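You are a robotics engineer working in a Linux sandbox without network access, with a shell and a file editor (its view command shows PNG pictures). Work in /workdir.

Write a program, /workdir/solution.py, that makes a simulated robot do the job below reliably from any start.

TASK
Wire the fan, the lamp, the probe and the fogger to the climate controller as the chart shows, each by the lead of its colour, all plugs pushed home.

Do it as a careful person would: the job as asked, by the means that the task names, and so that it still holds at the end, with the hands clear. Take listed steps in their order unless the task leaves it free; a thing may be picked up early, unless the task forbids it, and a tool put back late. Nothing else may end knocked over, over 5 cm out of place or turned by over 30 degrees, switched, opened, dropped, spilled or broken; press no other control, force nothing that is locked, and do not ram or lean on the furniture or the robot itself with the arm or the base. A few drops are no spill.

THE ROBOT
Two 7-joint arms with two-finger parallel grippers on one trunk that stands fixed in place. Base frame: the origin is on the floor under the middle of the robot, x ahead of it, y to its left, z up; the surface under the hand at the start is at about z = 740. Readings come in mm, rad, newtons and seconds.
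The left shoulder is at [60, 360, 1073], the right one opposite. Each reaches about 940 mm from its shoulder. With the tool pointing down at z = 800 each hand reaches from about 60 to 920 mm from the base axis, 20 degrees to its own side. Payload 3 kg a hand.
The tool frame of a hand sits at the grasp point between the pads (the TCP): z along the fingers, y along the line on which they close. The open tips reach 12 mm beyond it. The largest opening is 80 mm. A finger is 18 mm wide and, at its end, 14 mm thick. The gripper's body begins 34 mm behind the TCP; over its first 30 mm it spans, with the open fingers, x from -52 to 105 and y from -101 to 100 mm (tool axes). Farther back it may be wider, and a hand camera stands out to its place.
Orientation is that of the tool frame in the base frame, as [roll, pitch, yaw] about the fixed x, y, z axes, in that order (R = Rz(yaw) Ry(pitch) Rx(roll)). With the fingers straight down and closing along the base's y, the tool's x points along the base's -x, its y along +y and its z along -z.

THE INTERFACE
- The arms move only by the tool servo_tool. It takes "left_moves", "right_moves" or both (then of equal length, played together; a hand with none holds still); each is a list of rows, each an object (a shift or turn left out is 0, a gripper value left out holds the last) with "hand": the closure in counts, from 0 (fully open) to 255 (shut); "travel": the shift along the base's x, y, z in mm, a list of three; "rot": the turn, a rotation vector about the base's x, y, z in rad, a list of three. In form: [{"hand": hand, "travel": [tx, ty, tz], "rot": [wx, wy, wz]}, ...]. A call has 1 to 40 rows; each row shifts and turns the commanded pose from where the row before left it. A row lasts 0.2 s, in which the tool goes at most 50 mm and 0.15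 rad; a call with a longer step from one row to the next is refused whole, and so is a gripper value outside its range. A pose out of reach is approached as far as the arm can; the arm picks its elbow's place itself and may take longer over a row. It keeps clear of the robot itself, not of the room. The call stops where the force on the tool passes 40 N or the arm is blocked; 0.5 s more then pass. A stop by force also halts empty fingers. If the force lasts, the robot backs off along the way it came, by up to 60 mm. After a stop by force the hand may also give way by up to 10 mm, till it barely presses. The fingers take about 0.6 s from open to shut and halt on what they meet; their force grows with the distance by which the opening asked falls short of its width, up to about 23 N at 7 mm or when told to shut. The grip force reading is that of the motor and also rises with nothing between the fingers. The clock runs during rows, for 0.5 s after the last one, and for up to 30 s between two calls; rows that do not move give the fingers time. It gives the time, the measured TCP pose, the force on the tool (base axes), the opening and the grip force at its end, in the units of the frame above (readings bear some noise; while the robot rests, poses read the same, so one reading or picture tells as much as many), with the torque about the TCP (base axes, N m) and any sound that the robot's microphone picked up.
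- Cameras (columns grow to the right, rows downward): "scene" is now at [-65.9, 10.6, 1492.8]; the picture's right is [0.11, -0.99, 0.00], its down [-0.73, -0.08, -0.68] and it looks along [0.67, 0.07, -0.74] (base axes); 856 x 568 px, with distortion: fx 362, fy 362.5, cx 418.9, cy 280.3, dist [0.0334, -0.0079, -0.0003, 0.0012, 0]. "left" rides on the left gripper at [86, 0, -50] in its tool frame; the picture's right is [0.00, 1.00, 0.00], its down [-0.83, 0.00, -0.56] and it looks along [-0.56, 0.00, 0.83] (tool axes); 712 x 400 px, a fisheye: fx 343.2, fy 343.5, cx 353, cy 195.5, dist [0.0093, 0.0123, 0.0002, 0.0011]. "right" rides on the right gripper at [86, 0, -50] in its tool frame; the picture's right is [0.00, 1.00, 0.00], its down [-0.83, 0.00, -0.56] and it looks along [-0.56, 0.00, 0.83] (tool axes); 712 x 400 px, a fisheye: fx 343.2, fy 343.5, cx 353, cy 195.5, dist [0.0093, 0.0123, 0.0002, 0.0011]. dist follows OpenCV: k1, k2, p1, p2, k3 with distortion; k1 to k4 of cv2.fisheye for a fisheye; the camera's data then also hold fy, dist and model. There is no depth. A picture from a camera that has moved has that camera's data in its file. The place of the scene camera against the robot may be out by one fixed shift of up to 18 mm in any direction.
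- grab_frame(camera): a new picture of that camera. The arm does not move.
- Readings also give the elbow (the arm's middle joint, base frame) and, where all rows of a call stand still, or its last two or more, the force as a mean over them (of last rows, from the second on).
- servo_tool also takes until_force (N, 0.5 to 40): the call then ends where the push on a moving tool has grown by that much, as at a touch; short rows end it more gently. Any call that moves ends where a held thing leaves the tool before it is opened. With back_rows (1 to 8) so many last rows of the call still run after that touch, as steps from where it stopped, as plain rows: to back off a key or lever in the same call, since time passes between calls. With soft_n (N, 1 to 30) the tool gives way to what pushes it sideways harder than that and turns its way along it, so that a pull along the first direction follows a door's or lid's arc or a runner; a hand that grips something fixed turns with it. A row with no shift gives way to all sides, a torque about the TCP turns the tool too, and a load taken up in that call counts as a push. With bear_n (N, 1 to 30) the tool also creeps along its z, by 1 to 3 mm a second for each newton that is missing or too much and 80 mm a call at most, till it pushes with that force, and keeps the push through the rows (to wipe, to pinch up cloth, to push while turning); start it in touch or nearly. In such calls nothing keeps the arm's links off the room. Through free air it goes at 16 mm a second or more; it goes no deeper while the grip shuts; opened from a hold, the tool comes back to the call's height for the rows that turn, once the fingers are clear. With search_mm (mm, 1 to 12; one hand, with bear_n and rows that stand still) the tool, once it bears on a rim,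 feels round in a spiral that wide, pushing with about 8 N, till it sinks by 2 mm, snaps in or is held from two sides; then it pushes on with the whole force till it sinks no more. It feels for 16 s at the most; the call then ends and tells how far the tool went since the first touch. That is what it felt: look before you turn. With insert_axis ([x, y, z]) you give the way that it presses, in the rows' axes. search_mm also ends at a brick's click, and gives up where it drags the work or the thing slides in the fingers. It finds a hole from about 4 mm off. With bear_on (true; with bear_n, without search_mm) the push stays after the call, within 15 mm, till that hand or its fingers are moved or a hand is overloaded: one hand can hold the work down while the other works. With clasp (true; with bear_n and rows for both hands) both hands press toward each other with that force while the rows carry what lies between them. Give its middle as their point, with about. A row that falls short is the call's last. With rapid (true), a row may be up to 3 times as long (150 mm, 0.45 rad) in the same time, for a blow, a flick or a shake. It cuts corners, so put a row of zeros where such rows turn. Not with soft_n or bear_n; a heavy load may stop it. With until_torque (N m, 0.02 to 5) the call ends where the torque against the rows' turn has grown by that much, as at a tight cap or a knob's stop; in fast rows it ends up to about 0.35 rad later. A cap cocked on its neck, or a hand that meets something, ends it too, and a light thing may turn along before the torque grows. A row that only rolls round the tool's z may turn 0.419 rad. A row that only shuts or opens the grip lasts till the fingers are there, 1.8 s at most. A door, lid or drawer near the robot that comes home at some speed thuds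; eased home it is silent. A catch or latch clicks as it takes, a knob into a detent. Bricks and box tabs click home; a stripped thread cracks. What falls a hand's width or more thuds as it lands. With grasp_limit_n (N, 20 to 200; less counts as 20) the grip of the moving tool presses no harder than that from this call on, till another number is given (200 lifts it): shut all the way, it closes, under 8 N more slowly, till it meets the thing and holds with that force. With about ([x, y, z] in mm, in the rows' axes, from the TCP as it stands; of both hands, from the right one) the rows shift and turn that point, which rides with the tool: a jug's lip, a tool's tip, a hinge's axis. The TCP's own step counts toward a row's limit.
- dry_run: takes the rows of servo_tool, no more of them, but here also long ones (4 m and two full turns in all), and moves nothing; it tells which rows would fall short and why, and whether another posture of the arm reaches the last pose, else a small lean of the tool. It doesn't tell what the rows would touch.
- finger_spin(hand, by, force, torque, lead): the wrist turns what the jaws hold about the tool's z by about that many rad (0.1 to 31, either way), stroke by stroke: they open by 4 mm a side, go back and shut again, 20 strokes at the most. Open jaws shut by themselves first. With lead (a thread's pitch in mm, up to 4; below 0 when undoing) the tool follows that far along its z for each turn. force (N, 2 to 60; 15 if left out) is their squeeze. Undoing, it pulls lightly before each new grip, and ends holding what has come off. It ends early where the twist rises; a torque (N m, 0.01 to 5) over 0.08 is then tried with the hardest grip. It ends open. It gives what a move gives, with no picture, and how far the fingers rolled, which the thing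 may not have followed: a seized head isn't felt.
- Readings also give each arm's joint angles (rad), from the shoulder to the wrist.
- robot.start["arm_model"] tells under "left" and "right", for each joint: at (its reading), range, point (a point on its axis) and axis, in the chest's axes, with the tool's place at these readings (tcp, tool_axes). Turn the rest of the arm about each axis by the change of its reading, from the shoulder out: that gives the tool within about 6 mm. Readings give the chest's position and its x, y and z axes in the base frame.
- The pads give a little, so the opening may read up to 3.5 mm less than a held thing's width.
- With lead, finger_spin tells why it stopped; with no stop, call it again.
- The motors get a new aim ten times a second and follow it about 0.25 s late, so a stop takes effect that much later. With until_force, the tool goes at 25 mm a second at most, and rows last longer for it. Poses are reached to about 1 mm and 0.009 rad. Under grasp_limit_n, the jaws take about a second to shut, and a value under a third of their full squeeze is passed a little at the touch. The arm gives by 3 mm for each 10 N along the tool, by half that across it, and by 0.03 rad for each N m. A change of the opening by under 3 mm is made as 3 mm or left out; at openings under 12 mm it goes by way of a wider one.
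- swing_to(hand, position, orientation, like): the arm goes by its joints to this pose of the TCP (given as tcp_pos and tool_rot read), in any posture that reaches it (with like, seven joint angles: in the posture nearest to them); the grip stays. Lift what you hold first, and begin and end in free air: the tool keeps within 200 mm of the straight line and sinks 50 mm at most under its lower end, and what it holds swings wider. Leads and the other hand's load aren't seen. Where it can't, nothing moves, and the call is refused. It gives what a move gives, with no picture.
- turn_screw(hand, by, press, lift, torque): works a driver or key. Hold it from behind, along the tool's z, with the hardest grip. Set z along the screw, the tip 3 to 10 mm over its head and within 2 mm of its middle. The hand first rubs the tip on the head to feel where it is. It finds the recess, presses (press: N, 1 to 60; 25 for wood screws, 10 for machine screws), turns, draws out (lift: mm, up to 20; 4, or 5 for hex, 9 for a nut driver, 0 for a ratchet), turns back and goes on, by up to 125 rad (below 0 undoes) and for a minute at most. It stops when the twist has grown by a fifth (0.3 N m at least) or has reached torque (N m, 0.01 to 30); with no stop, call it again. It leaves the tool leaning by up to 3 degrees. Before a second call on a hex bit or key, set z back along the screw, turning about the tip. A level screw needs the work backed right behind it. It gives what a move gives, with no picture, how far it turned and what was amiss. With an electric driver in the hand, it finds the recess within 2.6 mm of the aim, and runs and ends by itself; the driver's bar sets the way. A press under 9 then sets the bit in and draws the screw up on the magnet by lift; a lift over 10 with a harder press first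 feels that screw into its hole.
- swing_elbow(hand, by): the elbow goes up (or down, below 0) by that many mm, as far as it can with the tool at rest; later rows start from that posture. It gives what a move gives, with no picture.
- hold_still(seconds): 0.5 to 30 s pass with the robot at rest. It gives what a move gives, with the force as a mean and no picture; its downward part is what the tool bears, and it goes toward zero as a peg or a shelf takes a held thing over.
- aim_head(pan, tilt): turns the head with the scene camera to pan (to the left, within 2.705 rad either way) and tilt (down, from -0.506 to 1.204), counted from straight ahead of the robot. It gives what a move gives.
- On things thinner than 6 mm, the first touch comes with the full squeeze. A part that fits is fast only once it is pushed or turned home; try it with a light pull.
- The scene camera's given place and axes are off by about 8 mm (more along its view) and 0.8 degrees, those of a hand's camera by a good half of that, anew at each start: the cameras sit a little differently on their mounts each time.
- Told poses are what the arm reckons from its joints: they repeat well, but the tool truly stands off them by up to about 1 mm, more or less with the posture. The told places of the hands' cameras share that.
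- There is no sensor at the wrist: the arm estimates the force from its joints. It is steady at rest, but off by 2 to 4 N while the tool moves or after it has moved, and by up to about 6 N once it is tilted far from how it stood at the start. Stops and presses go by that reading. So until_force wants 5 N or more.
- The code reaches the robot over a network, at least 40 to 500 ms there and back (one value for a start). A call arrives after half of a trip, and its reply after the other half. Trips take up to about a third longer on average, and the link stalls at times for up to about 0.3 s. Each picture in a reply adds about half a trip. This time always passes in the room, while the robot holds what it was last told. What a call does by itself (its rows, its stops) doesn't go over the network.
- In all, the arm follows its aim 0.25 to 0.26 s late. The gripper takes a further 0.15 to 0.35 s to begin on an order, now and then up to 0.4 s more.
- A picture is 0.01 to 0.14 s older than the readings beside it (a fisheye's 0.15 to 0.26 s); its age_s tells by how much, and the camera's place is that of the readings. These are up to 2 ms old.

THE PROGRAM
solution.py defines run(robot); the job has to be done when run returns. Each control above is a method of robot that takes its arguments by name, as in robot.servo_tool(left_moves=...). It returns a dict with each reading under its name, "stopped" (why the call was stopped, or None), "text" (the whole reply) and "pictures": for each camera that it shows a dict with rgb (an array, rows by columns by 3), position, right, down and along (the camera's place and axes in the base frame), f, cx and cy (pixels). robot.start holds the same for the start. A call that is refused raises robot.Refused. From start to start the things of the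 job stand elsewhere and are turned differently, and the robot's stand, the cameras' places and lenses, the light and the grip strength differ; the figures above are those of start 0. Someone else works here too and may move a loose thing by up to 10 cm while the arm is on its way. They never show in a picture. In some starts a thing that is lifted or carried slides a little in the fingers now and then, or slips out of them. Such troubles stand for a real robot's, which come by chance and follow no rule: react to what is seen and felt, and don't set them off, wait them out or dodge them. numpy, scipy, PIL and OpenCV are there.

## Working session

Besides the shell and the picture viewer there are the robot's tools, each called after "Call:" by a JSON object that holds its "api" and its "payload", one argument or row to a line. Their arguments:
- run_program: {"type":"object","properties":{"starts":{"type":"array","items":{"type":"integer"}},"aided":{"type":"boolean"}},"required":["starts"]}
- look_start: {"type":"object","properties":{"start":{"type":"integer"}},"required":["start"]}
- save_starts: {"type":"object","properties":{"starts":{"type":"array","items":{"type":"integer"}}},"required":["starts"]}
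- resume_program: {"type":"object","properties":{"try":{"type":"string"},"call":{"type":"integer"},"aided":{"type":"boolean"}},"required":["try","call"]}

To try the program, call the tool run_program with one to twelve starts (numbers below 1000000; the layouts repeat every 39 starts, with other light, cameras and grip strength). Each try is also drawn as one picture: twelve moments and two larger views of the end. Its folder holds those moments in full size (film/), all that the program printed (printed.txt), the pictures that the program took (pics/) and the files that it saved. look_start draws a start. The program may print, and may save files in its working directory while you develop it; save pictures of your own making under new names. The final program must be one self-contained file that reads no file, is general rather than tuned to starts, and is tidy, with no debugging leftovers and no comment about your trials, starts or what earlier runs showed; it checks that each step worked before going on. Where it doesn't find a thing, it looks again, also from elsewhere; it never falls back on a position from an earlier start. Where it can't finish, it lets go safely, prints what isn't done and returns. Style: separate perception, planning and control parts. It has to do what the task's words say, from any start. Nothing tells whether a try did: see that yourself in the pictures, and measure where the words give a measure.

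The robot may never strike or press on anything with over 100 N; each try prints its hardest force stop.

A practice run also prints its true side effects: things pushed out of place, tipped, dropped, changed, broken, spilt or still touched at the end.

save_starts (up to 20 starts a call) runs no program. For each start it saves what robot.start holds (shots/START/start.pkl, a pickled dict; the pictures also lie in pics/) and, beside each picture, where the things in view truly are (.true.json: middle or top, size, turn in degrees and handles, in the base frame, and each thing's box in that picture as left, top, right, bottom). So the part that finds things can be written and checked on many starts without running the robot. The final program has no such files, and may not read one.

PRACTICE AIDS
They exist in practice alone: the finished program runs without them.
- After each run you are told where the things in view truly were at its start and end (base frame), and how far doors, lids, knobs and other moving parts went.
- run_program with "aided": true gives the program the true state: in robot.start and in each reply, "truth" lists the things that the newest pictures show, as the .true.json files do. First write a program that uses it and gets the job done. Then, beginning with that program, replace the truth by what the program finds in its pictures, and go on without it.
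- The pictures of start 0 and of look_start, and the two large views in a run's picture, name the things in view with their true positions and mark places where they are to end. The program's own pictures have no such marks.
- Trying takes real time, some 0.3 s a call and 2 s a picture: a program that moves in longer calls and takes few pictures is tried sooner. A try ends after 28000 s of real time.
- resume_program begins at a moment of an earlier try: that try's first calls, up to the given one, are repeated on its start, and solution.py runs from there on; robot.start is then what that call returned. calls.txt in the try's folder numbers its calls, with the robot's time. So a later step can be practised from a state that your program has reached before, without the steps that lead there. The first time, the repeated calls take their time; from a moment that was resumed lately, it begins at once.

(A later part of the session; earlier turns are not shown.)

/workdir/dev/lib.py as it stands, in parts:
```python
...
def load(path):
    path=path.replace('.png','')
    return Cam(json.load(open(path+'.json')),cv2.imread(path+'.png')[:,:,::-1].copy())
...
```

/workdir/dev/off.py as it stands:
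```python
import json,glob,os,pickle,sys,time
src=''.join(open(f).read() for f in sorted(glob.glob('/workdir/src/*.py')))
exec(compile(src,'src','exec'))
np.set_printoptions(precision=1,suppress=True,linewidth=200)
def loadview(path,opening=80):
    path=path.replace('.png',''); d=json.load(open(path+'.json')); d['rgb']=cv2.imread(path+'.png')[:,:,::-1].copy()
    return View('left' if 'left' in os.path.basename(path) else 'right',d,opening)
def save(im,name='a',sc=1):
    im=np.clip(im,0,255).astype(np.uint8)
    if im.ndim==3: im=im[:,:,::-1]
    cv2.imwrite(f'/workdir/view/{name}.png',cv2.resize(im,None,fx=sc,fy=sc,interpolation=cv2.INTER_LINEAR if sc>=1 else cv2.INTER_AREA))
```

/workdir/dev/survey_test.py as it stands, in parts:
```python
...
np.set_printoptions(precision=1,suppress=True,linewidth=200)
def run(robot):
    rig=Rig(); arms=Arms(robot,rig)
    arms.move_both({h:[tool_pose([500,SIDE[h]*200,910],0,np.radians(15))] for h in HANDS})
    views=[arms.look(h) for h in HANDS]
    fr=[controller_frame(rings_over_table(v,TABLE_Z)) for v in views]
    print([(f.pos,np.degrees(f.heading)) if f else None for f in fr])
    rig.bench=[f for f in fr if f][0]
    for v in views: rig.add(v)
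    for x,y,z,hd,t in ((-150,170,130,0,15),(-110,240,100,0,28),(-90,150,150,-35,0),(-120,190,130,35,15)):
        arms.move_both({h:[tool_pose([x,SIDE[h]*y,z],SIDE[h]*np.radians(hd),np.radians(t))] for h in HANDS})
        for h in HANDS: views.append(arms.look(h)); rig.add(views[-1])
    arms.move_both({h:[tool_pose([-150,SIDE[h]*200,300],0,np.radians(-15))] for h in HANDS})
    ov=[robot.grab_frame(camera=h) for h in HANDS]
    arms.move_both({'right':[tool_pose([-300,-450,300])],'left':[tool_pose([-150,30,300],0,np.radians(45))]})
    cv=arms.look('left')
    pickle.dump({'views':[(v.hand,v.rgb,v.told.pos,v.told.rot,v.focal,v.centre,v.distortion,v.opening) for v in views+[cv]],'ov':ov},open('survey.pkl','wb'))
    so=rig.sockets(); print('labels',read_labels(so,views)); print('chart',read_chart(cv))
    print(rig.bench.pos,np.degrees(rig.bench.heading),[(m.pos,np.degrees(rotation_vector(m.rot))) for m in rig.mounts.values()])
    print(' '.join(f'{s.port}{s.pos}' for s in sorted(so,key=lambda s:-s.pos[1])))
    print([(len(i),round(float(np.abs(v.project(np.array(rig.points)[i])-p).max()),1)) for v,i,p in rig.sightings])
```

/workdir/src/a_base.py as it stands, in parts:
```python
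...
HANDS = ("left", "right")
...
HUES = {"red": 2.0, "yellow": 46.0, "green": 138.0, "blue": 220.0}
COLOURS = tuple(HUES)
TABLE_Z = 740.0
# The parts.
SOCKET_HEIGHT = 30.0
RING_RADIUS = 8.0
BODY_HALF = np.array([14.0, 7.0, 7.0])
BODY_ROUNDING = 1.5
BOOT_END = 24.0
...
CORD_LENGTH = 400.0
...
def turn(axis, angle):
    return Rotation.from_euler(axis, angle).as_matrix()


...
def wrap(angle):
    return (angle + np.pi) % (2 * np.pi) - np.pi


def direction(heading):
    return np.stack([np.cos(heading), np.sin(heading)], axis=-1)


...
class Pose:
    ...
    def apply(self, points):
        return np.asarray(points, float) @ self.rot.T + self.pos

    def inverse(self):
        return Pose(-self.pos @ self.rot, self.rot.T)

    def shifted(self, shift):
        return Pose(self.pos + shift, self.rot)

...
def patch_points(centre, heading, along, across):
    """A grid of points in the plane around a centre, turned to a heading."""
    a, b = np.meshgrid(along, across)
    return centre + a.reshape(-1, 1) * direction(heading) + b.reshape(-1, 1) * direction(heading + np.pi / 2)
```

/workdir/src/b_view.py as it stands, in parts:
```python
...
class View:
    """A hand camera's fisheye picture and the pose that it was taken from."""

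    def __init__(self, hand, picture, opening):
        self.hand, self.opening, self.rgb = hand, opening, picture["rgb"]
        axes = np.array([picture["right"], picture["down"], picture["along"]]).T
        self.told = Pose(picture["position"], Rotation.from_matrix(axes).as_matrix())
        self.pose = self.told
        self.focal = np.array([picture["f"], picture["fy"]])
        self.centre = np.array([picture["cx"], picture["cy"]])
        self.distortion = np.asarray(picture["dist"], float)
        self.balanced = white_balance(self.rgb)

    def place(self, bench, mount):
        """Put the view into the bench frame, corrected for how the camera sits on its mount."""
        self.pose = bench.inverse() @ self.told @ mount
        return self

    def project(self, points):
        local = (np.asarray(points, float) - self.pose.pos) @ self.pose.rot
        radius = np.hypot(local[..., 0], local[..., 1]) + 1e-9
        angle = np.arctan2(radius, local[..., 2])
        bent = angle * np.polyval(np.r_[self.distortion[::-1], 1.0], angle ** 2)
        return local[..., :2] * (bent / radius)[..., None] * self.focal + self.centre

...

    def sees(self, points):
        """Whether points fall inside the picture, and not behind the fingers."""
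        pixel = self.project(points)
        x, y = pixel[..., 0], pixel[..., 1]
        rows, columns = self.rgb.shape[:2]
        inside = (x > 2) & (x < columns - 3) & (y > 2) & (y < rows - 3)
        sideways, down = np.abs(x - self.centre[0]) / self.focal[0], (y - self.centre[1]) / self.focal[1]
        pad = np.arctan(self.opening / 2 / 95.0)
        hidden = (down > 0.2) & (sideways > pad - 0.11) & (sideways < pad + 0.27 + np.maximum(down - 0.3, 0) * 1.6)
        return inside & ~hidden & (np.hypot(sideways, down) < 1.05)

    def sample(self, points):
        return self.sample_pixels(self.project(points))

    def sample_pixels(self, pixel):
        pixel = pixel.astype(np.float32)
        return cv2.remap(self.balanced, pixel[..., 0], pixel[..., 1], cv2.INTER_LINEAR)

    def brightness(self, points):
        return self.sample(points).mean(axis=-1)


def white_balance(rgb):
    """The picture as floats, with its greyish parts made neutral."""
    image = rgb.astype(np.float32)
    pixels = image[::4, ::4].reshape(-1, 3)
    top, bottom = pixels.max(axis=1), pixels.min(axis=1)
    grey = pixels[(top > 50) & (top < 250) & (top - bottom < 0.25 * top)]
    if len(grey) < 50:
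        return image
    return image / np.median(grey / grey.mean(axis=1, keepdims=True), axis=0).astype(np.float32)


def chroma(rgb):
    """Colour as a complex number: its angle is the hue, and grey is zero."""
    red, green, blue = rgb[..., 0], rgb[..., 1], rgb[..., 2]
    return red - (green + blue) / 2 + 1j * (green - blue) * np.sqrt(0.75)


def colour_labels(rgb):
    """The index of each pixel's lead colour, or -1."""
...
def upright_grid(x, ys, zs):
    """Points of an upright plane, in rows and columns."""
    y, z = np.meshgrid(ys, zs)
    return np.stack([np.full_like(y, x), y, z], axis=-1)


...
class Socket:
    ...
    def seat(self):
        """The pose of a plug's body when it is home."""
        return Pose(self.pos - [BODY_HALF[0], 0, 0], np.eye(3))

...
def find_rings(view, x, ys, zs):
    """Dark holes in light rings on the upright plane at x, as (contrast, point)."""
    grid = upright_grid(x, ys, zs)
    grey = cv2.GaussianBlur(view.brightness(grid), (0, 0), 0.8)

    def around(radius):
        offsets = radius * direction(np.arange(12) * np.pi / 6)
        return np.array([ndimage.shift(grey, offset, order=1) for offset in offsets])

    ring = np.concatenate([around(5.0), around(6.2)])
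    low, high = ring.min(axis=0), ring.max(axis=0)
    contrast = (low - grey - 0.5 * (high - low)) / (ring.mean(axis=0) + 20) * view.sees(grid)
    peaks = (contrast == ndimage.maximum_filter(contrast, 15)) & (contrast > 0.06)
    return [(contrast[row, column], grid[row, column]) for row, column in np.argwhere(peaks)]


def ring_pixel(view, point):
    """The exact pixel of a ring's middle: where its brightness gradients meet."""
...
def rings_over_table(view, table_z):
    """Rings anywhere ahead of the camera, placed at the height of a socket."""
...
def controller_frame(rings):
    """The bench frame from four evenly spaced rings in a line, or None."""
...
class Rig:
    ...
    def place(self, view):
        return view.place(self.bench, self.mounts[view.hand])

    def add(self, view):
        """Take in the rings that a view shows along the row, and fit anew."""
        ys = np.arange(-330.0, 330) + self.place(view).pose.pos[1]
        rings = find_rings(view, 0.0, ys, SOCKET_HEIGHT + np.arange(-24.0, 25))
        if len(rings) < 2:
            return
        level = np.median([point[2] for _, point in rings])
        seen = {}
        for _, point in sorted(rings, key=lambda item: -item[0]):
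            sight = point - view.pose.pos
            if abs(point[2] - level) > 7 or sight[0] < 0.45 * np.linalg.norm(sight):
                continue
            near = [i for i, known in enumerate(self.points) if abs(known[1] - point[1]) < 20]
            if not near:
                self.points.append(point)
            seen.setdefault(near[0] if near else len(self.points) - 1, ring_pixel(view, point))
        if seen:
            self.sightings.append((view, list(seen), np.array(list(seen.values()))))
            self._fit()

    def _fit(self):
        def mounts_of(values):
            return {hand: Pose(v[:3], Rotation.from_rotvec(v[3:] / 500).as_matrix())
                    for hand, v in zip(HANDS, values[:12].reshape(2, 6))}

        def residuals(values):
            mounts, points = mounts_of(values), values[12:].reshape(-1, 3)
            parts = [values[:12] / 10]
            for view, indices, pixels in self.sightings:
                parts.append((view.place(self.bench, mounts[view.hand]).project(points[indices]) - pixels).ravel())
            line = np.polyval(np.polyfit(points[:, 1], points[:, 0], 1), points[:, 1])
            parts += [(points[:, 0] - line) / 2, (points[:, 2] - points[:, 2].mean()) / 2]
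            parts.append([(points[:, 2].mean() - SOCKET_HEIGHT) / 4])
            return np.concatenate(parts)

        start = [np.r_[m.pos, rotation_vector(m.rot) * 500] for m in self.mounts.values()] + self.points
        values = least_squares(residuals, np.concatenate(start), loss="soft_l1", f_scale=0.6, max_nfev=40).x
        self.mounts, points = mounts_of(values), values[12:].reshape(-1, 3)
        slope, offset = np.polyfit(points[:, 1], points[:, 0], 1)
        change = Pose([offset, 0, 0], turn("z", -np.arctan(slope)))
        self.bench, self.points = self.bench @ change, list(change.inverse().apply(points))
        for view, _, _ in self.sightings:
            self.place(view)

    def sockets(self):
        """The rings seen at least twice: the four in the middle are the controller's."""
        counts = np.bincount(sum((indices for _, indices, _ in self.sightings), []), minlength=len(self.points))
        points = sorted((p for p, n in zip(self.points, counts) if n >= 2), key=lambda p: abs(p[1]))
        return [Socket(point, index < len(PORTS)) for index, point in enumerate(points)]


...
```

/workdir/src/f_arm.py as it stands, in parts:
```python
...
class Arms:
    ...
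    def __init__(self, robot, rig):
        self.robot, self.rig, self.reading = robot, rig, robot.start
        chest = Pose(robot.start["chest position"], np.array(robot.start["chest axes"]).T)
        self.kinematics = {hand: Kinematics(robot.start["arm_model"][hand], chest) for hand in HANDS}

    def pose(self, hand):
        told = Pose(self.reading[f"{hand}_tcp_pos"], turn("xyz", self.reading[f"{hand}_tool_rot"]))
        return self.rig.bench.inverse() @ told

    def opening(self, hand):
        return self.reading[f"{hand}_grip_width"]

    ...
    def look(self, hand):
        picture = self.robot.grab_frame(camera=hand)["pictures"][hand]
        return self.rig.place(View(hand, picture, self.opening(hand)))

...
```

View /workdir/view/a.png

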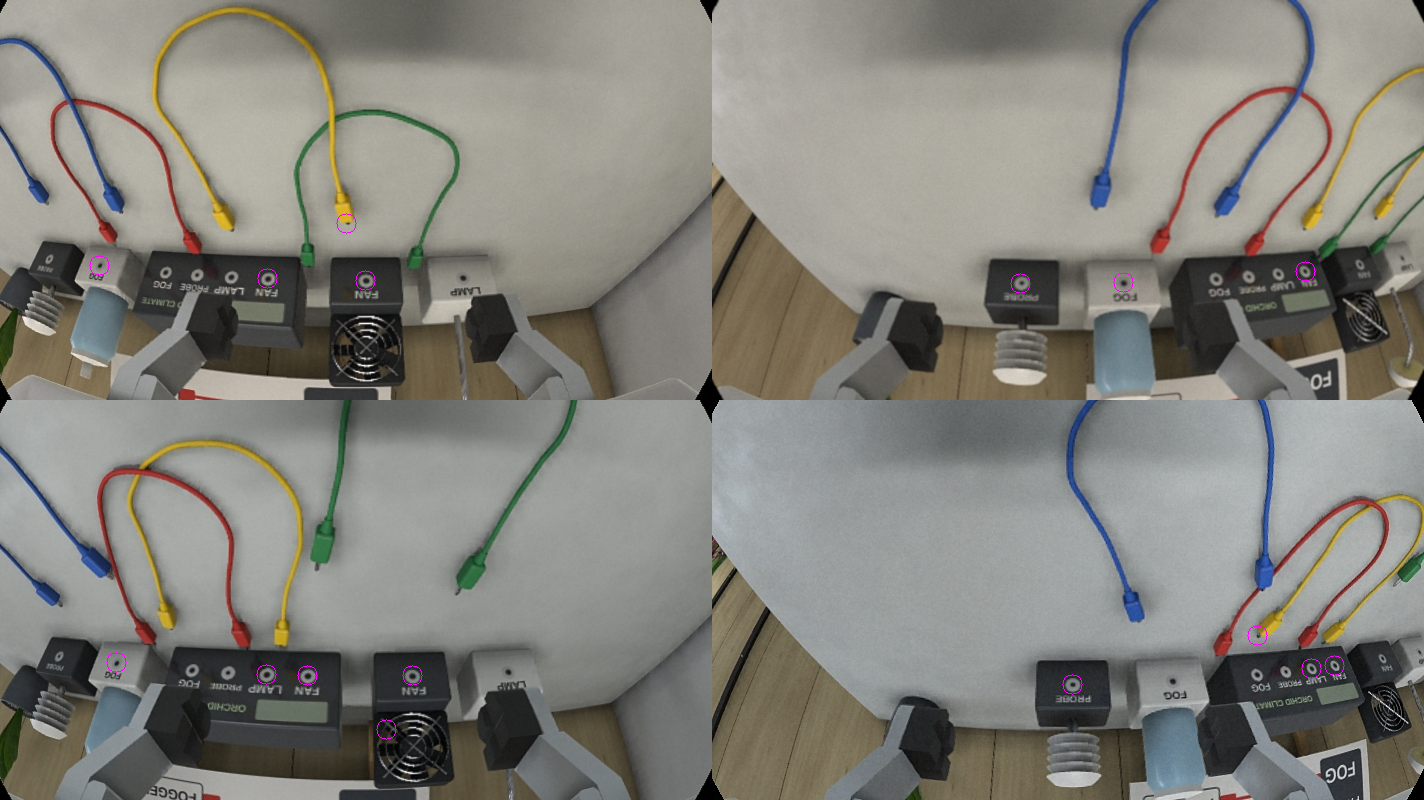

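```bash
cd /workdir; python3 - <<'E'
s=open('src/b_view.py').read()
s=s.replace('''    def __init__(self, hand, picture, opening):
        self.hand, self.opening, self.rgb = hand, opening, picture["rgb"]
''','''    def __init__(self, hand, picture, tool, opening):
        self.hand, self.tool, self.opening, self.rgb = hand, tool, opening, picture["rgb"]
''')
s=s.replace('''        self.pose = self.told
''','''        self.pose, self.gripper = self.told, tool
''')
s=s.replace('''        self.pose = bench.inverse() @ self.told @ mount
''','''        self.pose, self.gripper = bench.inverse() @ self.told @ mount, bench.inverse() @ self.tool
''')
a=s.index('    def sees'); b=s.index('    def sample(')
s=s[:a]+'''    def sees(self, points):
        """Whether points fall inside the picture, and not behind the gripper."""
        rows, columns = self.rgb.shape[:2]
        free = np.zeros((rows, columns), np.uint8)
        cv2.circle(free, tuple(self.centre.astype(int)), int(1.06 * self.focal[0]), 1, -1)
        for corners in finger_blocks(self.opening):
            outline = cv2.convexHull(self.project(self.gripper.apply(corners)).astype(np.int32))
            cv2.fillConvexPoly(free, outline, 0)
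            cv2.polylines(free, [outline], True, 0, 9)
        free[[0, 1, -2, -1]] = free[:, [0, 1, -2, -1]] = 0
        pixel = np.clip(self.project(points), 0, [columns - 1, rows - 1]).astype(int)
        return free[pixel[..., 1], pixel[..., 0]] > 0

'''+s[b:]
s=s.replace('''def white_balance''','''def finger_blocks(opening):
    """The corners of blocks that enclose the fingers and the palm, in the tool frame."""
    profiles = ([(0, 12.5), (12, 12.5), (0, -9), (15, -9)], [(5, -9), (15, -9), (16, -36), (30, -36)])
    for side in (-1, 1):
        for profile in profiles:
            yield [(x, side * (opening / 2 + y), z) for y, z in profile for x in (-10, 10)]
        yield [(x, side * y, -35) for y in (60, 80, 101) for x in (-20, 0, 22)]


def white_balance''',1)
s=s.replace(" / (ring.mean(axis=0) + 20) * view.sees(grid)"," / (ring.mean(axis=0) + 20)")
s=s.replace('''    grid = upright_grid(x, ys, zs)
    grey = cv2.GaussianBlur(view.brightness(grid), (0, 0), 0.8)''','''    grid = upright_grid(x, ys, zs)
    grey = cv2.GaussianBlur(view.brightness(grid), (0, 0), 0.6)''')
open('src/b_view.py','w').write(s)
s=open('src/f_arm.py').read()
s=s.replace('''    def pose(self, hand):
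        told = Pose(self.reading[f"{hand}_tcp_pos"], turn("xyz", self.reading[f"{hand}_tool_rot"]))
        return self.rig.bench.inverse() @ told
''','''    def _told(self, hand):
        return Pose(self.reading[f"{hand}_tcp_pos"], turn("xyz", self.reading[f"{hand}_tool_rot"]))

    def pose(self, hand):
        return self.rig.bench.inverse() @ self._told(hand)
''').replace("View(hand, picture, self.opening(hand))","View(hand, picture, self._told(hand), self.opening(hand))")
open('src/f_arm.py','w').write(s)
s=open('dev/off.py').read()
s=s.replace("    return View('left' if 'left' in os.path.basename(path) else 'right',d,opening)","""    R=Rotation.from_matrix(np.array([d['right'],d['down'],d['along']]).T).as_matrix()
    M=Pose([86,0,-50],Rotation.from_matrix(np.array([[0,1,0],[-.827,0,-.562],[-.562,0,.827]]).T).as_matrix())
    return View('left' if 'left' in os.path.basename(path) else 'right',d,Pose(d['position'],R)@M.inverse(),opening)""")
open('dev/off.py','w').write(s)
exec(open('/workdir/dev/off.py').read())
for s in (0,4,14,20):
  for f in sorted(glob.glob(f'/workdir/runs/010_start{s}/pics/*.png'))[3:]:
    v=loadview(f); t=time.time(); r=rings_over_table(v,TABLE_Z); fr=controller_frame(r); print(s,r[:,:2].round().tolist(), fr and (fr.pos,round(np.degrees(fr.heading),1)),round(time.time()-t,1))
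E
```

```text
0 [[734.0, 323.0], [734.0, -126.0], [735.0, 215.0], [733.0, 108.0], [733.0, 66.0], [735.0, 22.0], [734.0, -20.0], [631.0, 196.0]] (array([733.8,  44.1, 740. ]), np.float64(-0.0)) 0.2
0 [[740.0, -136.0], [742.0, -25.0], [742.0, 109.0], [741.0, -247.0], [740.0, 63.0], [742.0, 20.0]] (array([741.7,  41.7, 740. ]), np.float64(-0.1)) 0.2
4 [[730.0, -31.0], [728.0, 103.0], [724.0, 321.0], [728.0, 59.0], [730.0, 14.0], [726.0, 212.0], [732.0, -143.0]] (array([729.2,  36.2, 740. ]), np.float64(1.0)) 0.2
4 [[742.0, -15.0], [742.0, 30.0], [746.0, -241.0], [742.0, 75.0], [742.0, 122.0], [744.0, -127.0]] (array([742.1,  53.1, 740. ]), np.float64(0.7)) 0.2
14 [[742.0, 327.0], [744.0, 103.0], [744.0, 214.0], [744.0, 58.0], [742.0, -31.0], [744.0, 12.0], [744.0, -145.0]] (array([743.7,  35.3, 740. ]), np.float64(0.1)) 0.2
14 [[736.0, -140.0], [736.0, -35.0], [736.0, -247.0], [735.0, 49.0], [734.0, 91.0], [736.0, 8.0]] (array([735.3,  28.1, 740. ]), np.float64(0.2)) 0.2
20 [[725.0, 107.0], [725.0, 151.0], [725.0, 372.0], [723.0, -91.0], [725.0, 62.0], [723.0, 19.0], [725.0, 262.0], [762.0, -113.0]] (array([724.8,  84.7, 740. ]), np.float64(-0.3)) 0.2
20 [[744.0, 30.0], [746.0, -194.0], [744.0, 120.0], [746.0, -81.0], [744.0, 163.0], [744.0, 74.0], [659.0, -12.0]] (array([744.3,  96.7, 740. ]), np.float64(0.4)) 0.2
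```

```bash
cd /workdir; python3 - <<'E'
s=open('src/b_view.py').read()
a=s.index('        level = np.median('); b=s.index('    def _fit')
s=s[:a]+'''        level = np.median([point[2] for _, point in rings])
        rings = np.array([point for _, point in rings if abs(point[2] - level) < 7
                          and -view.pose.pos[0] > 0.45 * np.linalg.norm(point - view.pose.pos)])
        if len(rings) < 2:
            return
        seen = {}
        for point, y in zip(rings, self._aligned(rings[:, 1], view.pose.pos[1])):
            near = [i for i, known in enumerate(self.points) if abs(known[1] - y) < 15]
            if not near:
                self.points.append(np.array([0.0, y, SOCKET_HEIGHT]))
            seen.setdefault(near[0] if near else len(self.points) - 1, ring_pixel(view, point))
        self.sightings.append((view, list(seen), np.array(list(seen.values()))))
        self._fit()

    def _aligned(self, ys, eye):
        """Places along the row, shifted and stretched a little to match the known ones."""
        if not self.points:
            return ys
        known = np.array(self.points)[:, 1]
        tries = [eye + (ys - eye) * stretch + shift
                 for stretch in np.arange(0.92, 1.09, 0.01) for shift in range(-30, 31, 2)]
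        return min(tries, key=lambda t: np.minimum(np.abs(t[:, None] - known).min(axis=1), 10).sum()
                   + 0.05 * np.abs(t - ys).sum())

'''+s[b:]
open('src/b_view.py','w').write(s)
s=open('dev/survey_test.py').read()
s=s.replace("pickle.dump({'views':[(v.hand,v.rgb,v.told.pos,v.told.rot,v.focal,v.centre,v.distortion,v.opening) for v in views+[cv]],'ov':ov},open('survey.pkl','wb'))",
"pickle.dump({'views':[flat(v) for v in views+[cv]],'ov':[flat(rig.place(View(h,o['pictures'][h],tl[h],80))) for h,o in zip(HANDS,ov)],'truth':sum([o['truth'] for o in ov],[]),'bench':(rig.bench.pos,rig.bench.rot),'sockets':[s.pos for s in rig.sockets()]},open('survey.pkl','wb'))")
s=s.replace("    ov=[robot","    tl={h:arms._told(h) for h in HANDS}\n    ov=[robot")
s=s.replace("def run(","""def flat(v): return {k:((x.pos,x.rot) if isinstance(x,Pose) else x) for k,x in v.__dict__.items() if k!='balanced'}
def run(""")
open('dev/survey_test.py','w').write(s)
open('dev/off.py','a').write('''
def unflat(d):
    v=View.__new__(View)
    for k,x in d.items(): setattr(v,k,Pose(*x) if isinstance(x,tuple) else x)
    v.balanced=white_balance(v.rgb); return v
''')
E
cat src/a_base.py src/b_view.py src/d_kin.py src/f_arm.py dev/survey_test.py > solution.py
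```

```text
(no output)
```

Call:
{"api": "run_program", "payload": {
  "starts": [0,4,14,20],
  "aided": true
}}

```text
start 0: the program ran to its end; ended at 23 s after 20 calls; force stops 0; side effects: none; picture: runs/011_start0/film.png
truly, at the start (base frame, mm): blue lead middle [503.0, -96.0, 744.0]; blue plug middle [626.0, -50.0, 747.0], turned -97.0 degrees; blue plug middle [614.0, -170.0, 747.0], turned -96.0 degrees; yellow lead middle [529.0, 120.0, 744.0]; yellow plug middle [639.0, 193.0, 747.0], turned -81.0 degrees; yellow plug middle [653.0, 73.0, 747.0], turned -84.0 degrees; green lead middle [608.0, 219.0, 743.0]; green plug middle [731.0, 270.0, 747.0], turned -94.0 degrees; green plug middle [724.0, 151.0, 747.0], turned -94.0 degrees; red lead middle [579.0, -31.0, 743.0]; red plug middle [703.0, 18.0, 747.0], turned -91.0 degrees; red plug middle [690.0, -101.0, 747.0], turned -96.0 degrees
truly, at the end (base frame, mm): blue lead middle [503.0, -96.0, 744.0]; blue plug middle [626.0, -50.0, 747.0], turned -97.0 degrees; blue plug middle [614.0, -170.0, 747.0], turned -96.0 degrees; yellow lead middle [529.0, 120.0, 744.0]; yellow plug middle [639.0, 193.0, 747.0], turned -81.0 degrees; yellow plug middle [653.0, 73.0, 747.0], turned -84.0 degrees; green lead middle [608.0, 219.0, 743.0]; green plug middle [731.0, 270.0, 747.0], turned -94.0 degrees; green plug middle [724.0, 151.0, 747.0], turned -94.0 degrees; red lead middle [579.0, -31.0, 743.0]; red plug middle [703.0, 18.0, 747.0], turned -91.0 degrees; red plug middle [690.0, -101.0, 747.0], turned -96.0 degrees
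[(array([735.7,  43.7, 740. ]), np.float64(-0.13757472660225964)), (array([741.5,  41.4, 740. ]), np.float64(-0.03487174424166336))]
labels True
chart {'FOG': 'red', 'LAMP': 'yellow', 'PROBE': 'green', 'FAN': 'blue'}
[735.3  43.7 740. ] 0.2005385126607229 [(array([ 0.9, -0.9, -7.4]), array([-0.1, -0.1,  0.2])), (array([ 0.9, -2.5, -1.6]), array([-0.1,  0.1, -0.2]))]
LAMP[  0.4 281.5  32.6] FAN[  0.2 172.   32.3] FAN[ 0.4 63.5 31.4] LAMP[ 0.5 19.5 31.2] PROBE[  0.5 -24.8  31.1] FOG[  0.5 -69.   31. ] FOG[  -0.4 -178.6   31.3] PROBE[  -0.4 -289.    31.6]
[(6, 0.4), (6, 0.3), (6, 0.5), (6, 0.4), (6, 0.8), (6, 0.4), (6, 0.9), (5, 0.4), (4, 0.6), (4, 0.2)]

start 4: the program ran to its end; ended at 19 s after 20 calls; force stops 0; side effects: none; picture: runs/011_start4/film.png
truly, at the start (base frame, mm): blue lead middle [470.0, -189.0, 743.0]; blue plug middle [593.0, -142.0, 747.0], turned -96.0 degrees; blue plug middle [580.0, -261.0, 747.0], turned -96.0 degrees; yellow lead middle [569.0, -38.0, 743.0]; yellow plug middle [642.0, 72.0, 747.0], turned -61.0 degrees; yellow plug middle [701.0, -33.0, 747.0], turned -61.0 degrees; green lead middle [537.0, 258.0, 743.0]; green plug middle [671.0, 256.0, 747.0], turned -117.0 degrees; green plug middle [616.0, 149.0, 747.0], turned -117.0 degrees; red lead middle [656.0, -90.0, 746.0]; red plug middle [793.0, -77.0, 747.0], turned -116.0 degrees; red plug middle [740.0, -185.0, 747.0], turned -116.0 degrees
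truly, at the end (base frame, mm): blue lead middle [470.0, -189.0, 743.0]; blue plug middle [593.0, -142.0, 747.0], turned -96.0 degrees; blue plug middle [580.0, -261.0, 747.0], turned -96.0 degrees; yellow lead middle [569.0, -38.0, 743.0]; yellow plug middle [642.0, 72.0, 747.0], turned -61.0 degrees; yellow plug middle [701.0, -33.0, 747.0], turned -61.0 degrees; green lead middle [537.0, 258.0, 743.0]; green plug middle [671.0, 256.0, 747.0], turned -117.0 degrees; green plug middle [616.0, 149.0, 747.0], turned -117.0 degrees; red lead middle [656.0, -90.0, 746.0]; red plug middle [793.0, -77.0, 747.0], turned -116.0 degrees; red plug middle [740.0, -185.0, 747.0], turned -116.0 degrees
[(array([729.2,  36.2, 740. ]), np.float64(0.9595358885624375)), (array([742.2,  53.1, 740. ]), np.float64(0.6556240704657088))]
labels True
chart {'FOG': 'red', 'LAMP': 'yellow', 'PROBE': 'green', 'FAN': 'blue'}
[735.8  36.2 740. ] 0.2340793479476769 [(array([1.5, 2.4, 5.5]), array([-0.4,  0.3,  0. ])), (array([-5.3, -4.1,  4.2]), array([-0.2, -0.1,  0.2]))]
LAMP[ -0.4 289.3  30.1] FAN[ -0.2 179.4  30.4] FAN[ 0.3 70.  30.3] LAMP[ 0.3 25.8 30.3] PROBE[  0.4 -18.3  30.4] FOG[  0.2 -62.5  30.5] FOG[  -0.4 -171.8   30.4] PROBE[  -0.6 -281.9   30.8]
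[(6, 0.3), (6, 0.2), (6, 0.4), (6, 0.4), (6, 0.4), (6, 0.3), (5, 0.3), (6, 0.3), (4, 0.5), (4, 0.3)]

start 14: the program ran to its end; ended at 20 s after 20 calls; force stops 0; side effects: none; picture: runs/011_start14/film.png
truly, at the start (base frame, mm): blue lead middle [477.0, -145.0, 743.0]; blue plug middle [567.0, -48.0, 747.0], turned -70.0 degrees; blue plug middle [609.0, -161.0, 747.0], turned -70.0 degrees; yellow lead middle [568.0, 73.0, 743.0]; yellow plug middle [643.0, 182.0, 747.0], turned -61.0 degrees; yellow plug middle [698.0, 77.0, 747.0], turned -62.0 degrees; green lead middle [555.0, 362.0, 743.0]; green plug middle [689.0, 347.0, 747.0], turned -123.0 degrees; green plug middle [623.0, 246.0, 747.0], turned -123.0 degrees; red lead middle [580.0, -19.0, 745.0]; red plug middle [704.0, 27.0, 747.0], turned -94.0 degrees; red plug middle [689.0, -92.0, 747.0], turned -96.0 degrees
truly, at the end (base frame, mm): blue lead middle [477.0, -145.0, 743.0]; blue plug middle [567.0, -48.0, 747.0], turned -70.0 degrees; blue plug middle [609.0, -161.0, 747.0], turned -70.0 degrees; yellow lead middle [568.0, 73.0, 743.0]; yellow plug middle [643.0, 182.0, 747.0], turned -61.0 degrees; yellow plug middle [698.0, 77.0, 747.0], turned -62.0 degrees; green lead middle [555.0, 362.0, 743.0]; green plug middle [689.0, 347.0, 747.0], turned -123.0 degrees; green plug middle [623.0, 246.0, 747.0], turned -123.0 degrees; red lead middle [580.0, -19.0, 745.0]; red plug middle [704.0, 27.0, 747.0], turned -94.0 degrees; red plug middle [689.0, -92.0, 747.0], turned -96.0 degrees
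[(array([744. ,  35.2, 740. ]), np.float64(0.23146722276900045)), (array([735.6,  28.4, 740. ]), np.float64(0.20810757249998957))]
labels True
chart {'FOG': 'red', 'LAMP': 'yellow', 'PROBE': 'green', 'FAN': 'blue'}
[734.7  35.2 740. ] -0.21206301691473375 [(array([ 0.7, -2.1, -0.5]), array([-0. ,  0. ,  0.3])), (array([  0.8,  -2.2, -14.5]), array([0.1, 0.2, 0.1]))]
LAMP[ -0.  290.8  32.5] FAN[  0.2 179.7  32.4] FAN[-0.  70.2 32.2] LAMP[-0.1 26.1 32.2] PROBE[ -0.  -17.9  32.1] FOG[  0. -62.  32.] FOG[  -0.3 -171.3   31.9] PROBE[   0.3 -281.4   32.1]
[(6, 0.3), (6, 0.3), (6, 0.2), (6, 0.3), (6, 0.4), (6, 0.5), (5, 0.3), (5, 0.5), (4, 0.5), (4, 0.1)]

start 20: the program ran to its end; ended at 19 s after 20 calls; force stops 0; side effects: none; picture: runs/011_start20/film.png
truly, at the start (base frame, mm): blue lead middle [502.0, -131.0, 743.0]; blue plug middle [590.0, -32.0, 747.0], turned -68.0 degrees; blue plug middle [634.0, -143.0, 747.0], turned -68.0 degrees; yellow lead middle [564.0, 98.0, 743.0]; yellow plug middle [692.0, 133.0, 747.0], turned -102.0 degrees; yellow plug middle [667.0, 15.0, 747.0], turned -102.0 degrees; green lead middle [476.0, 265.0, 743.0]; green plug middle [607.0, 296.0, 747.0], turned -103.0 degrees; green plug middle [579.0, 179.0, 747.0], turned -103.0 degrees; red lead middle [581.0, 42.0, 744.0]; red plug middle [696.0, 89.0, 747.0], turned -88.0 degrees; red plug middle [701.0, -30.0, 747.0], turned -88.0 degrees
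truly, at the end (base frame, mm): blue lead middle [502.0, -131.0, 743.0]; blue plug middle [590.0, -32.0, 747.0], turned -68.0 degrees; blue plug middle [634.0, -143.0, 747.0], turned -68.0 degrees; yellow lead middle [564.0, 98.0, 743.0]; yellow plug middle [692.0, 133.0, 747.0], turned -102.0 degrees; yellow plug middle [667.0, 15.0, 747.0], turned -102.0 degrees; green lead middle [476.0, 265.0, 743.0]; green plug middle [607.0, 296.0, 747.0], turned -103.0 degrees; green plug middle [579.0, 179.0, 747.0], turned -103.0 degrees; red lead middle [581.0, 42.0, 744.0]; red plug middle [696.0, 89.0, 747.0], turned -88.0 degrees; red plug middle [701.0, -30.0, 747.0], turned -88.0 degrees
[(array([724.8,  84.7, 740. ]), np.float64(-0.25968112825502887)), (array([744.3,  96.7, 740. ]), np.float64(0.42198682580220737))]
labels True
chart {'FOG': 'red', 'LAMP': 'yellow', 'PROBE': 'green', 'FAN': 'blue'}
[735.6  84.6 740. ] -0.04504866953028763 [(array([ 2.4,  5.3, 10.2]), array([-0.5,  0.1, -0.2])), (array([-4.3, -3. ,  0.9]), array([0. , 0.4, 0.1]))]
LAMP[ -0.2 290.1  31.8] FAN[  0.  179.8  32. ] FAN[ 0.2 70.7 31.9] LAMP[ 0.2 26.5 31.9] PROBE[  0.1 -17.5  32. ] FOG[  0.  -61.5  32. ] FOG[  -0.2 -170.3   31.7] PROBE[  -0.  -280.3   31.9]
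[(7, 0.3), (5, 0.1), (6, 1.2), (6, 0.2), (6, 0.2), (6, 0.1), (5, 0.3), (5, 0.2), (4, 0.4), (4, 0.1)]
```

```bash
cd /workdir; sed -i 's/^SOCKET_HEIGHT = 30.0/SOCKET_HEIGHT = 32.0/' src/a_base.py; sed -i 's|parts.append(\[(points\[:, 2\].mean() - SOCKET_HEIGHT) / 4\])|parts.append([points[:, 2].mean() - SOCKET_HEIGHT])|' src/b_view.py
cat > src/c_leads.py <<'E'

# --------------------------------------------------------------------------
# Perception: plugs and cords
# --------------------------------------------------------------------------

class TableMap:
    """The table from above at 1 mm a cell: which lead's colour shows where."""

    def __init__(self, views, low, high):
        self.low = np.array(low, float)
        x, y = np.meshgrid(np.arange(low[0], high[0]), np.arange(low[1], high[1]), indexing="ij")
        points = np.stack([x, y, np.full(x.shape, 3.0)], axis=-1)
        self.labels = np.full(x.shape, -1, np.int8)
        detail = np.zeros(x.shape)
        for view in views:
            sight = view.pose.pos - points
            fine = view.sees(points) * sight[..., 2] / np.linalg.norm(sight, axis=-1) ** 2
            self.labels = np.where(fine > detail, colour_labels(view.sample(points)), self.labels)
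            detail = np.maximum(detail, fine)
        self.seen = detail > 0

    def at(self, layer, points, outside=0):
        cells = np.rint(np.asarray(points)[..., :2] - self.low).astype(int)
        inside = ((cells >= 0) & (cells < layer.shape)).all(axis=-1)
        cells = np.clip(cells, 0, np.array(layer.shape) - 1)
        return np.where(inside, layer[cells[..., 0], cells[..., 1]], outside)

    def mask(self, colour):
        return self.labels == COLOURS.index(colour)


@dataclass(eq=False)
class Plug:
    """A plug's body; its x axis points along the pin."""
    pose: Pose
    socket: Socket = None

    @property
    def xy(self):
        return self.pose.pos[:2]

    @property
    def boot(self):
        return self.pose.apply([-BOOT_END, 0, 0])[:2]


@dataclass(eq=False)
class Lead:
    colour: str
    plugs: list
    cord: np.ndarray = field(default_factory=lambda: np.zeros((0, 2)))
    whole: bool = False
    under: set = field(default_factory=set)

    @property
    def loose(self):
        return [plug for plug in self.plugs if plug.socket is None]

    @property
    def wired(self):
        return len(self.plugs) == 2 and not self.loose


def lying(x, y, heading):
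    return Pose([x, y, BODY_HALF[2]], turn("z", heading))


def body_outline(view, pose):
    """Points of a plug's body (in its frame) along its outline in a picture, and the outline's normals."""
    corners = np.array(list(itertools.product((-1, 1), repeat=3))) * (BODY_HALF - BODY_ROUNDING)
    pixels = view.project(pose.apply(corners))
    hull = cv2.convexHull(pixels.astype(np.float32), returnPoints=False).ravel()
    points, normals = [], []
    for a, b in zip(hull, np.roll(hull, -1)):
        edge = pixels[b] - pixels[a]
        length = np.linalg.norm(edge)
        normal = np.array([edge[1], -edge[0]]) / (length + 1e-9)
        normal *= np.sign(normal @ (pixels[a] - pixels.mean(axis=0)))
        count = int(length / view.scale(pose.pos) / 1.5)
        for t in (np.arange(count) + 0.5) / max(count, 1):
            points.append(corners[a] + t * (corners[b] - corners[a]))
            normals.append(normal)
    return np.array(points).reshape(-1, 3), np.array(normals).reshape(-1, 2)


def colour_edges(view, colour, pixels, normals, reach):
    """How far along each normal the colour ends, in pixels; nan where it does not."""
    offsets = np.arange(-reach - 3, reach + 3.1, 0.25)
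    rgb = view.sample_pixels(pixels[:, None] + offsets[:, None] * normals[:, None])
    own = colour_labels(rgb) == COLOURS.index(colour)
    strength = (chroma(rgb) * np.exp(-1j * np.radians(HUES[colour]))).real
    edges = np.full(len(pixels), np.nan)
    for i, (inside, profile) in enumerate(zip(own, strength)):
        ends = np.nonzero(inside[:-1] & ~inside[1:])[0]
        ends = ends[np.abs(offsets[ends]) <= reach]
        if len(ends):
            end = ends[np.argmin(np.abs(offsets[ends]))]
            first = max(end - 12, 0)
            first += np.argmax(profile[first:end + 1])
            below = np.nonzero(profile[first:end + 10] < profile[first] / 2)[0]
            if len(below):
                edges[i] = offsets[first + below[0]] - 0.125
    return edges


def fit_plug(view, colour, pose_of, values, spread, reach=5.0):
    """Fit a plug's body to the outline of its colour.

    pose_of turns the values into a pose; spread says how far they may stray.
    Returns the values and the share of the outline that agrees with them.
    """
    start = values = np.array(values, float)
    agreement = 0.0
    for span in (reach, 0.6 * reach, 2.0, 1.5):
        points, normals = body_outline(view, pose_of(values))
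        scale = view.scale(pose_of(values).pos)

        def outline(v):
            placed = pose_of(v).apply(points)
            return view.project(placed) + normals * (BODY_ROUNDING * view.scale(placed))[:, None]

        if len(points) < 10:
            return start, 0.0
        guess = outline(values)
        offsets = colour_edges(view, colour, guess, normals, max(span * scale, 1.5))
        found = ~np.isnan(offsets)
        if found.sum() < 8:
            return start, 0.0

        def misfit(v):
            return (((outline(v) - guess) * normals).sum(axis=1) - offsets)[found]

        values = least_squares(lambda v: np.r_[misfit(v), (v - start) / spread], values,
                               loss="soft_l1", f_scale=0.5, x_scale=spread, max_nfev=15).x
        agreement = (np.abs(misfit(values)) < 0.6 + 0.4 * scale).sum() / len(points)
    return values, agreement


def fit_lying_plug(view, colour, pose):
    values, agreement = fit_plug(view, colour, lambda v: lying(*v), [*pose.pos[:2], pose.heading], [8, 8, 0.4])
    return lying(*values), agreement


def plug_guesses(table, colour):
    """Places and headings at which the colour is shaped like a plug with its cord, best first."""
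    own = table.mask(colour).astype(np.float32)
    shown = np.where(table.labels >= 0, np.maximum(own, 0.5), 0.0)
    thick = cv2.blur(own, (11, 11))
    peaks = np.argwhere((thick > 0.62) & (thick >= ndimage.maximum_filter(thick, 9)))
    headings = np.radians(np.arange(0, 360, 8))
    parts = [(1.0, shown, np.arange(-12, 13, 3), np.arange(-5, 6, 2.5)),
             (0.5, shown, np.arange(-32, -16, 2), [-1, 0, 1]),
             (-0.5, own, np.arange(20, 29, 2), np.arange(-6, 7, 2)),
             (-0.4, own, np.arange(-30, -19, 2), [-9, -7, 7, 9]),
             (-0.5, own, np.arange(-12, 13, 3), [-12, 12])]
    shapes = [(weight, layer, np.array([patch_points(0.0, h, along, across) for h in headings]))
              for weight, layer, along, across in parts]
    shifts = patch_points(0.0, 0.0, np.arange(-10, 11, 2), np.arange(-10, 11, 2))
    tried, guesses = [], []
    for peak in peaks[np.argsort(-thick[tuple(peaks.T)])] + table.low:
        if len(tried) < 12 and all(np.linalg.norm(peak - other) > 10 for other in tried):
            tried.append(peak)
            centres = peak + shifts
            score = sum(weight * table.at(layer, centres[:, None, None] + shape).mean(axis=-1)
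                        for weight, layer, shape in shapes)
            place, heading = np.unravel_index(score.argmax(), score.shape)
            guesses.append((score.max(), lying(*centres[place], headings[heading])))
    return [pose for score, pose in sorted(guesses, key=lambda guess: -guess[0]) if score > 0.75]


def nearest_view(views, pose):
    """The view that shows a plug's body largest and unhidden, or None."""
    corners = pose.apply(np.array(list(itertools.product((-1, 1), repeat=3))) * BODY_HALF)
    return max((view for view in views if view.sees(corners).all()), default=None,
               key=lambda view: view.scale(pose.pos))


def seated_plug(views, colour, socket):
    """The plug of this colour in a socket, or None."""
    view = nearest_view(views, socket.seat())
    if view is None:
        return None
    top = socket.seat().apply([np.c_[patch_points(0.0, 0.0, np.arange(-11, 12, 2), [-3, 0, 3]), np.full(36, 7.0)]])
    if (colour_labels(view.sample(top)) == COLOURS.index(colour)).mean() < 0.45:
        return None
    shift, agreement = fit_plug(view, colour, socket.seat().shifted, np.zeros(3), [8.0, 2.0, 0.3])
    return Plug(socket.seat().shifted(shift), socket) if agreement > 0.4 and abs(shift[1]) < 4 else None


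def loose_plugs(table, views, colour, seated):
    plugs = []
    for guess in plug_guesses(table, colour):
        view = nearest_view(views, guess)
        if view is None or any(np.linalg.norm(view.project(guess.pos) - view.project(plug.pose.pos))
                               < 14 * view.scale(guess.pos) for plug in seated):
            continue
        pose, agreement = fit_lying_plug(view, colour, guess)
        if agreement > 0.35 and all(np.linalg.norm(pose.pos[:2] - plug.xy) > 12 for _, plug in plugs):
            plugs.append((agreement, Plug(pose)))
    return [plug for _, plug in sorted(plugs, key=lambda item: -item[0])][:2 - len(seated)]


def trace_cord(table, colour, plug, goal=None, length=1.2 * CORD_LENGTH):
    """Follow a cord from a plug's boot, under other cords and through crossings.

    Returns its middle line in steps of 2 mm, and whether it came to the goal.
    """
    own = cv2.GaussianBlur(table.mask(colour).astype(np.float32), (0, 0), 1.3)
    gain = np.maximum(2.8 * own - 1.5, np.where(table.labels >= 0, -0.2, np.where(table.seen, -1.5, -0.5)))
    stride, bends = np.array([2.0, 4.0, 6.0, 8.0]), np.radians(np.arange(-40, 41, 5))
    starts = patch_points(plug.boot, plug.pose.heading, [0], [-3, 0, 3])
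    paths, headings, scores = starts[:, None], np.full(3, plug.pose.heading + np.pi), np.zeros(3)
    best = (0.0, paths[1], False)
    for step in range(int(length / 8)):
        headings = (headings[:, None] + bends).ravel()
        parent = np.repeat(np.arange(len(paths)), len(bends))
        points = paths[parent, -1][:, None] + direction(headings)[:, None] * stride[:, None]
        scores = scores[parent] + table.at(gain, points, -1.0).mean(axis=1) - 1.5 * np.tile(bends ** 2, len(paths))
        order = np.argsort(-scores)
        states = np.c_[points[:, -1] / 2.5, wrap(headings) / 0.25].round()[order]
        keep = order[np.sort(np.unique(states, axis=0, return_index=True)[1])[:150]]
        paths = np.concatenate([paths[parent[keep]], points[keep]], axis=1)
        headings, scores = headings[keep], scores[keep]
        if goal is not None:
            there = np.nonzero(np.linalg.norm(paths[:, -1] - goal, axis=1) < 9)[0]
            if len(there) and step * 8 > 0.65 * CORD_LENGTH and scores[there[0]] > 0.3 * step:
                return paths[there[0]], True
        if scores[0] > best[0]:
            best = (scores[0], paths[0], False)
        elif scores[0] < best[0] - 10:
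            break
    return best[1:]


def find_lead(table, views, colour, sockets):
    """The lead of a colour, which belongs in these sockets."""
    seated = [plug for socket in sockets if (plug := seated_plug(views, colour, socket))]
    lead = Lead(colour, (loose_plugs(table, views, colour, seated) if len(seated) < 2 else []) + seated)
    if lead.loose:
        goal = lead.plugs[1].boot if len(lead.loose) == 2 else None
        lead.cord, lead.whole = trace_cord(table, colour, lead.plugs[0], goal)
        if len(lead.loose) == 2 and not lead.whole:
            cord, whole = trace_cord(table, colour, lead.plugs[1], lead.plugs[0].boot)
            if whole or len(cord) > len(lead.cord):
                lead.plugs, lead.cord, lead.whole = lead.plugs[::-1], cord, whole
        spines = [patch_points(plug.xy, plug.pose.heading, np.arange(-BOOT_END, 10, 2), [0]) for plug in lead.loose]
        shown = table.at(table.labels, np.concatenate([lead.cord, *spines]), -1)
        lead.under = {other for index, other in enumerate(COLOURS) if other != colour and (shown == index).sum() > 0}
    return lead


def held_plug(view, colour, expected):
    """The pose in the tool frame of the plug between the fingers, or None."""
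    def pose_of(values):
        return view.gripper @ expected @ Pose(values[:3], turn("y", values[3]))

    fits = [fit_plug(view, colour, pose_of, [0, 0, drop, 0], [6.0, 3.0, 4.0, 0.2], reach=4.0) for drop in (0, -4)]
    values, agreement = max(fits, key=lambda fit: fit[1])
    return view.gripper.inverse() @ pose_of(values) if agreement > 0.55 else None

E
cat >> dev/off.py <<'E'
PAL=np.array([[220,40,40],[230,190,20],[30,150,60],[40,80,220],[200,200,200]])
def draw(table,leads,sc=1):
    im=PAL[table.labels].astype(np.uint8); im[~table.seen]=120
    im=cv2.resize(im,None,fx=sc,fy=sc,interpolation=cv2.INTER_NEAREST)
    px=lambda p:((np.asarray(p)[...,:2]-table.low+.5)[...,::-1]*sc).round().astype(np.int32)
    for l in leads:
        if len(l.cord): cv2.polylines(im,[px(l.cord)],False,(0,0,0) if l.whole else (255,0,255),1)
        for p in l.plugs: cv2.polylines(im,[px(p.pose.apply([[-14,-7,0],[14,-7,0],[24,0,0],[14,7,0],[-14,7,0]]))],True,(255,255,255) if p.socket else (0,0,0),1)
    return im[::-1,::-1]
E
cat > dev/t4.py <<'E'
exec(open('/workdir/dev/off.py').read())
ims=[];raw=[]
for s in (0,4,14,20):
    d=pickle.load(open(f'/workdir/runs/011_start{s}/survey.pkl','rb')); views=[unflat(v) for v in d['ov']]; bench=Pose(*d['bench'])
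    t=time.time(); table=TableMap(views,(-420,-520),(90,520)); t1=time.time()
    leads=[find_lead(table,views,c,[Socket(p,True) for p in d['sockets']]) for c in COLOURS]; print(s,round(t1-t,1),round(time.time()-t1,1))
    for l in leads:
        e=[]
        for p in l.plugs:
            q=bench@p.pose; off=2 if l.colour=='green' else 0
            tr=min((t for t in d['truth'] if t['name']==l.colour+' plug'),key=lambda t:np.linalg.norm(t['centre']-q.pos))
            e.append(np.r_[((q.apply([off,0,0])-tr['centre'])@q.rot)[:2],np.degrees(wrap(q.heading-np.radians(tr['yaw']+90))),fit_lying_plug(nearest_view(views,p.pose),l.colour,p.pose)[1]*100])
        print(' ',l.colour,l.whole,len(l.cord)*2,l.under,*e)
    ims.append(draw(table,leads))
    if s in(0,14):
        for v in (views[1],unflat(d['views'][-1])):
            im=v.rgb.copy(); g=np.stack(np.meshgrid(np.arange(712.),np.arange(400.)),-1)
            for c in finger_blocks(v.opening): cv2.polylines(im,[cv2.convexHull(v.project(v.gripper.apply(c)).astype(np.int32))],True,(255,0,255),1)
            raw.append(im)
save(np.vstack([np.hstack(ims[:2]),np.hstack(ims[2:])]),'a',.9); save(np.vstack([np.hstack(raw[:2]),np.hstack(raw[2:])]),'b')
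E
python3 dev/t4.py
```

```text
0 0.3 1.6
  red True 402 {'blue'} [ 0.1 -0.4  4.  70. ] [ 0.1 -0.1  5.7 64. ]
  yellow True 402 set() [-0.7  2.9 -3.8 66. ] [-0.5  1.5 -2.8 59.2]
  green False 450 {'yellow'} [-1.3  2.5  5.  75. ] [-2.1  1.1 -7.7 60.4]
  blue True 402 set() [-0.3 -0.1  0.8 83.3] [ 0.1  0.   6.  52. ]
4 0.3 1.4
  red True 402 set() [-0.5 -1.5  3.4 72.9] [-0.5  1.4 22.9 54.2]
  yellow True 402 {'red'} [-2.2 -0.6  3.1 79.6] [-0.5  1.4  0.9 76.5]
  green True 402 set() [-2.4 -0.1 -3.2 71.4] [-2.9 -0.2  7.  60.4]
  blue True 402 set() [-0.6 -1.3  1.6 77.1] [-0.1 -1.3 -5.1 64. ]
14 0.3 1.5
  red True 402 {'blue'} [-0.5 -1.9  4.6 70. ] [-2.2 -2.8 -5.3 62. ]
  yellow True 402 {'red'} [-3.5 -0.2 -1.3 78.8] [-1.8 -0.4 -3.8 64. ]
  green False 450 set() [-1.5 -1.   2.2 77.6] [-1.5 -1.   5.4 56. ]
  blue True 410 set() [-1.8 -1.7 -1.6 79.2] [-0.9 -1.4  2.6 64. ]
20 0.2 1.5
  red True 402 set() [-1.  -0.4 -4.6 70. ] [-0.4 -1.8  5.1 62.5]
  yellow True 402 {'red'} [ 0.7 -1.   2.8 76. ] [-0.4 -1.5 -4.7 66. ]
  green True 402 set() [-0.8 -0.5  0.7 81.2] [ 0.3 -1.4 -6.4 54. ]
  blue True 402 set() [-0.2 -1.5 -3.5 69.4] [-0.4 -0.6  3.  72. ]
```

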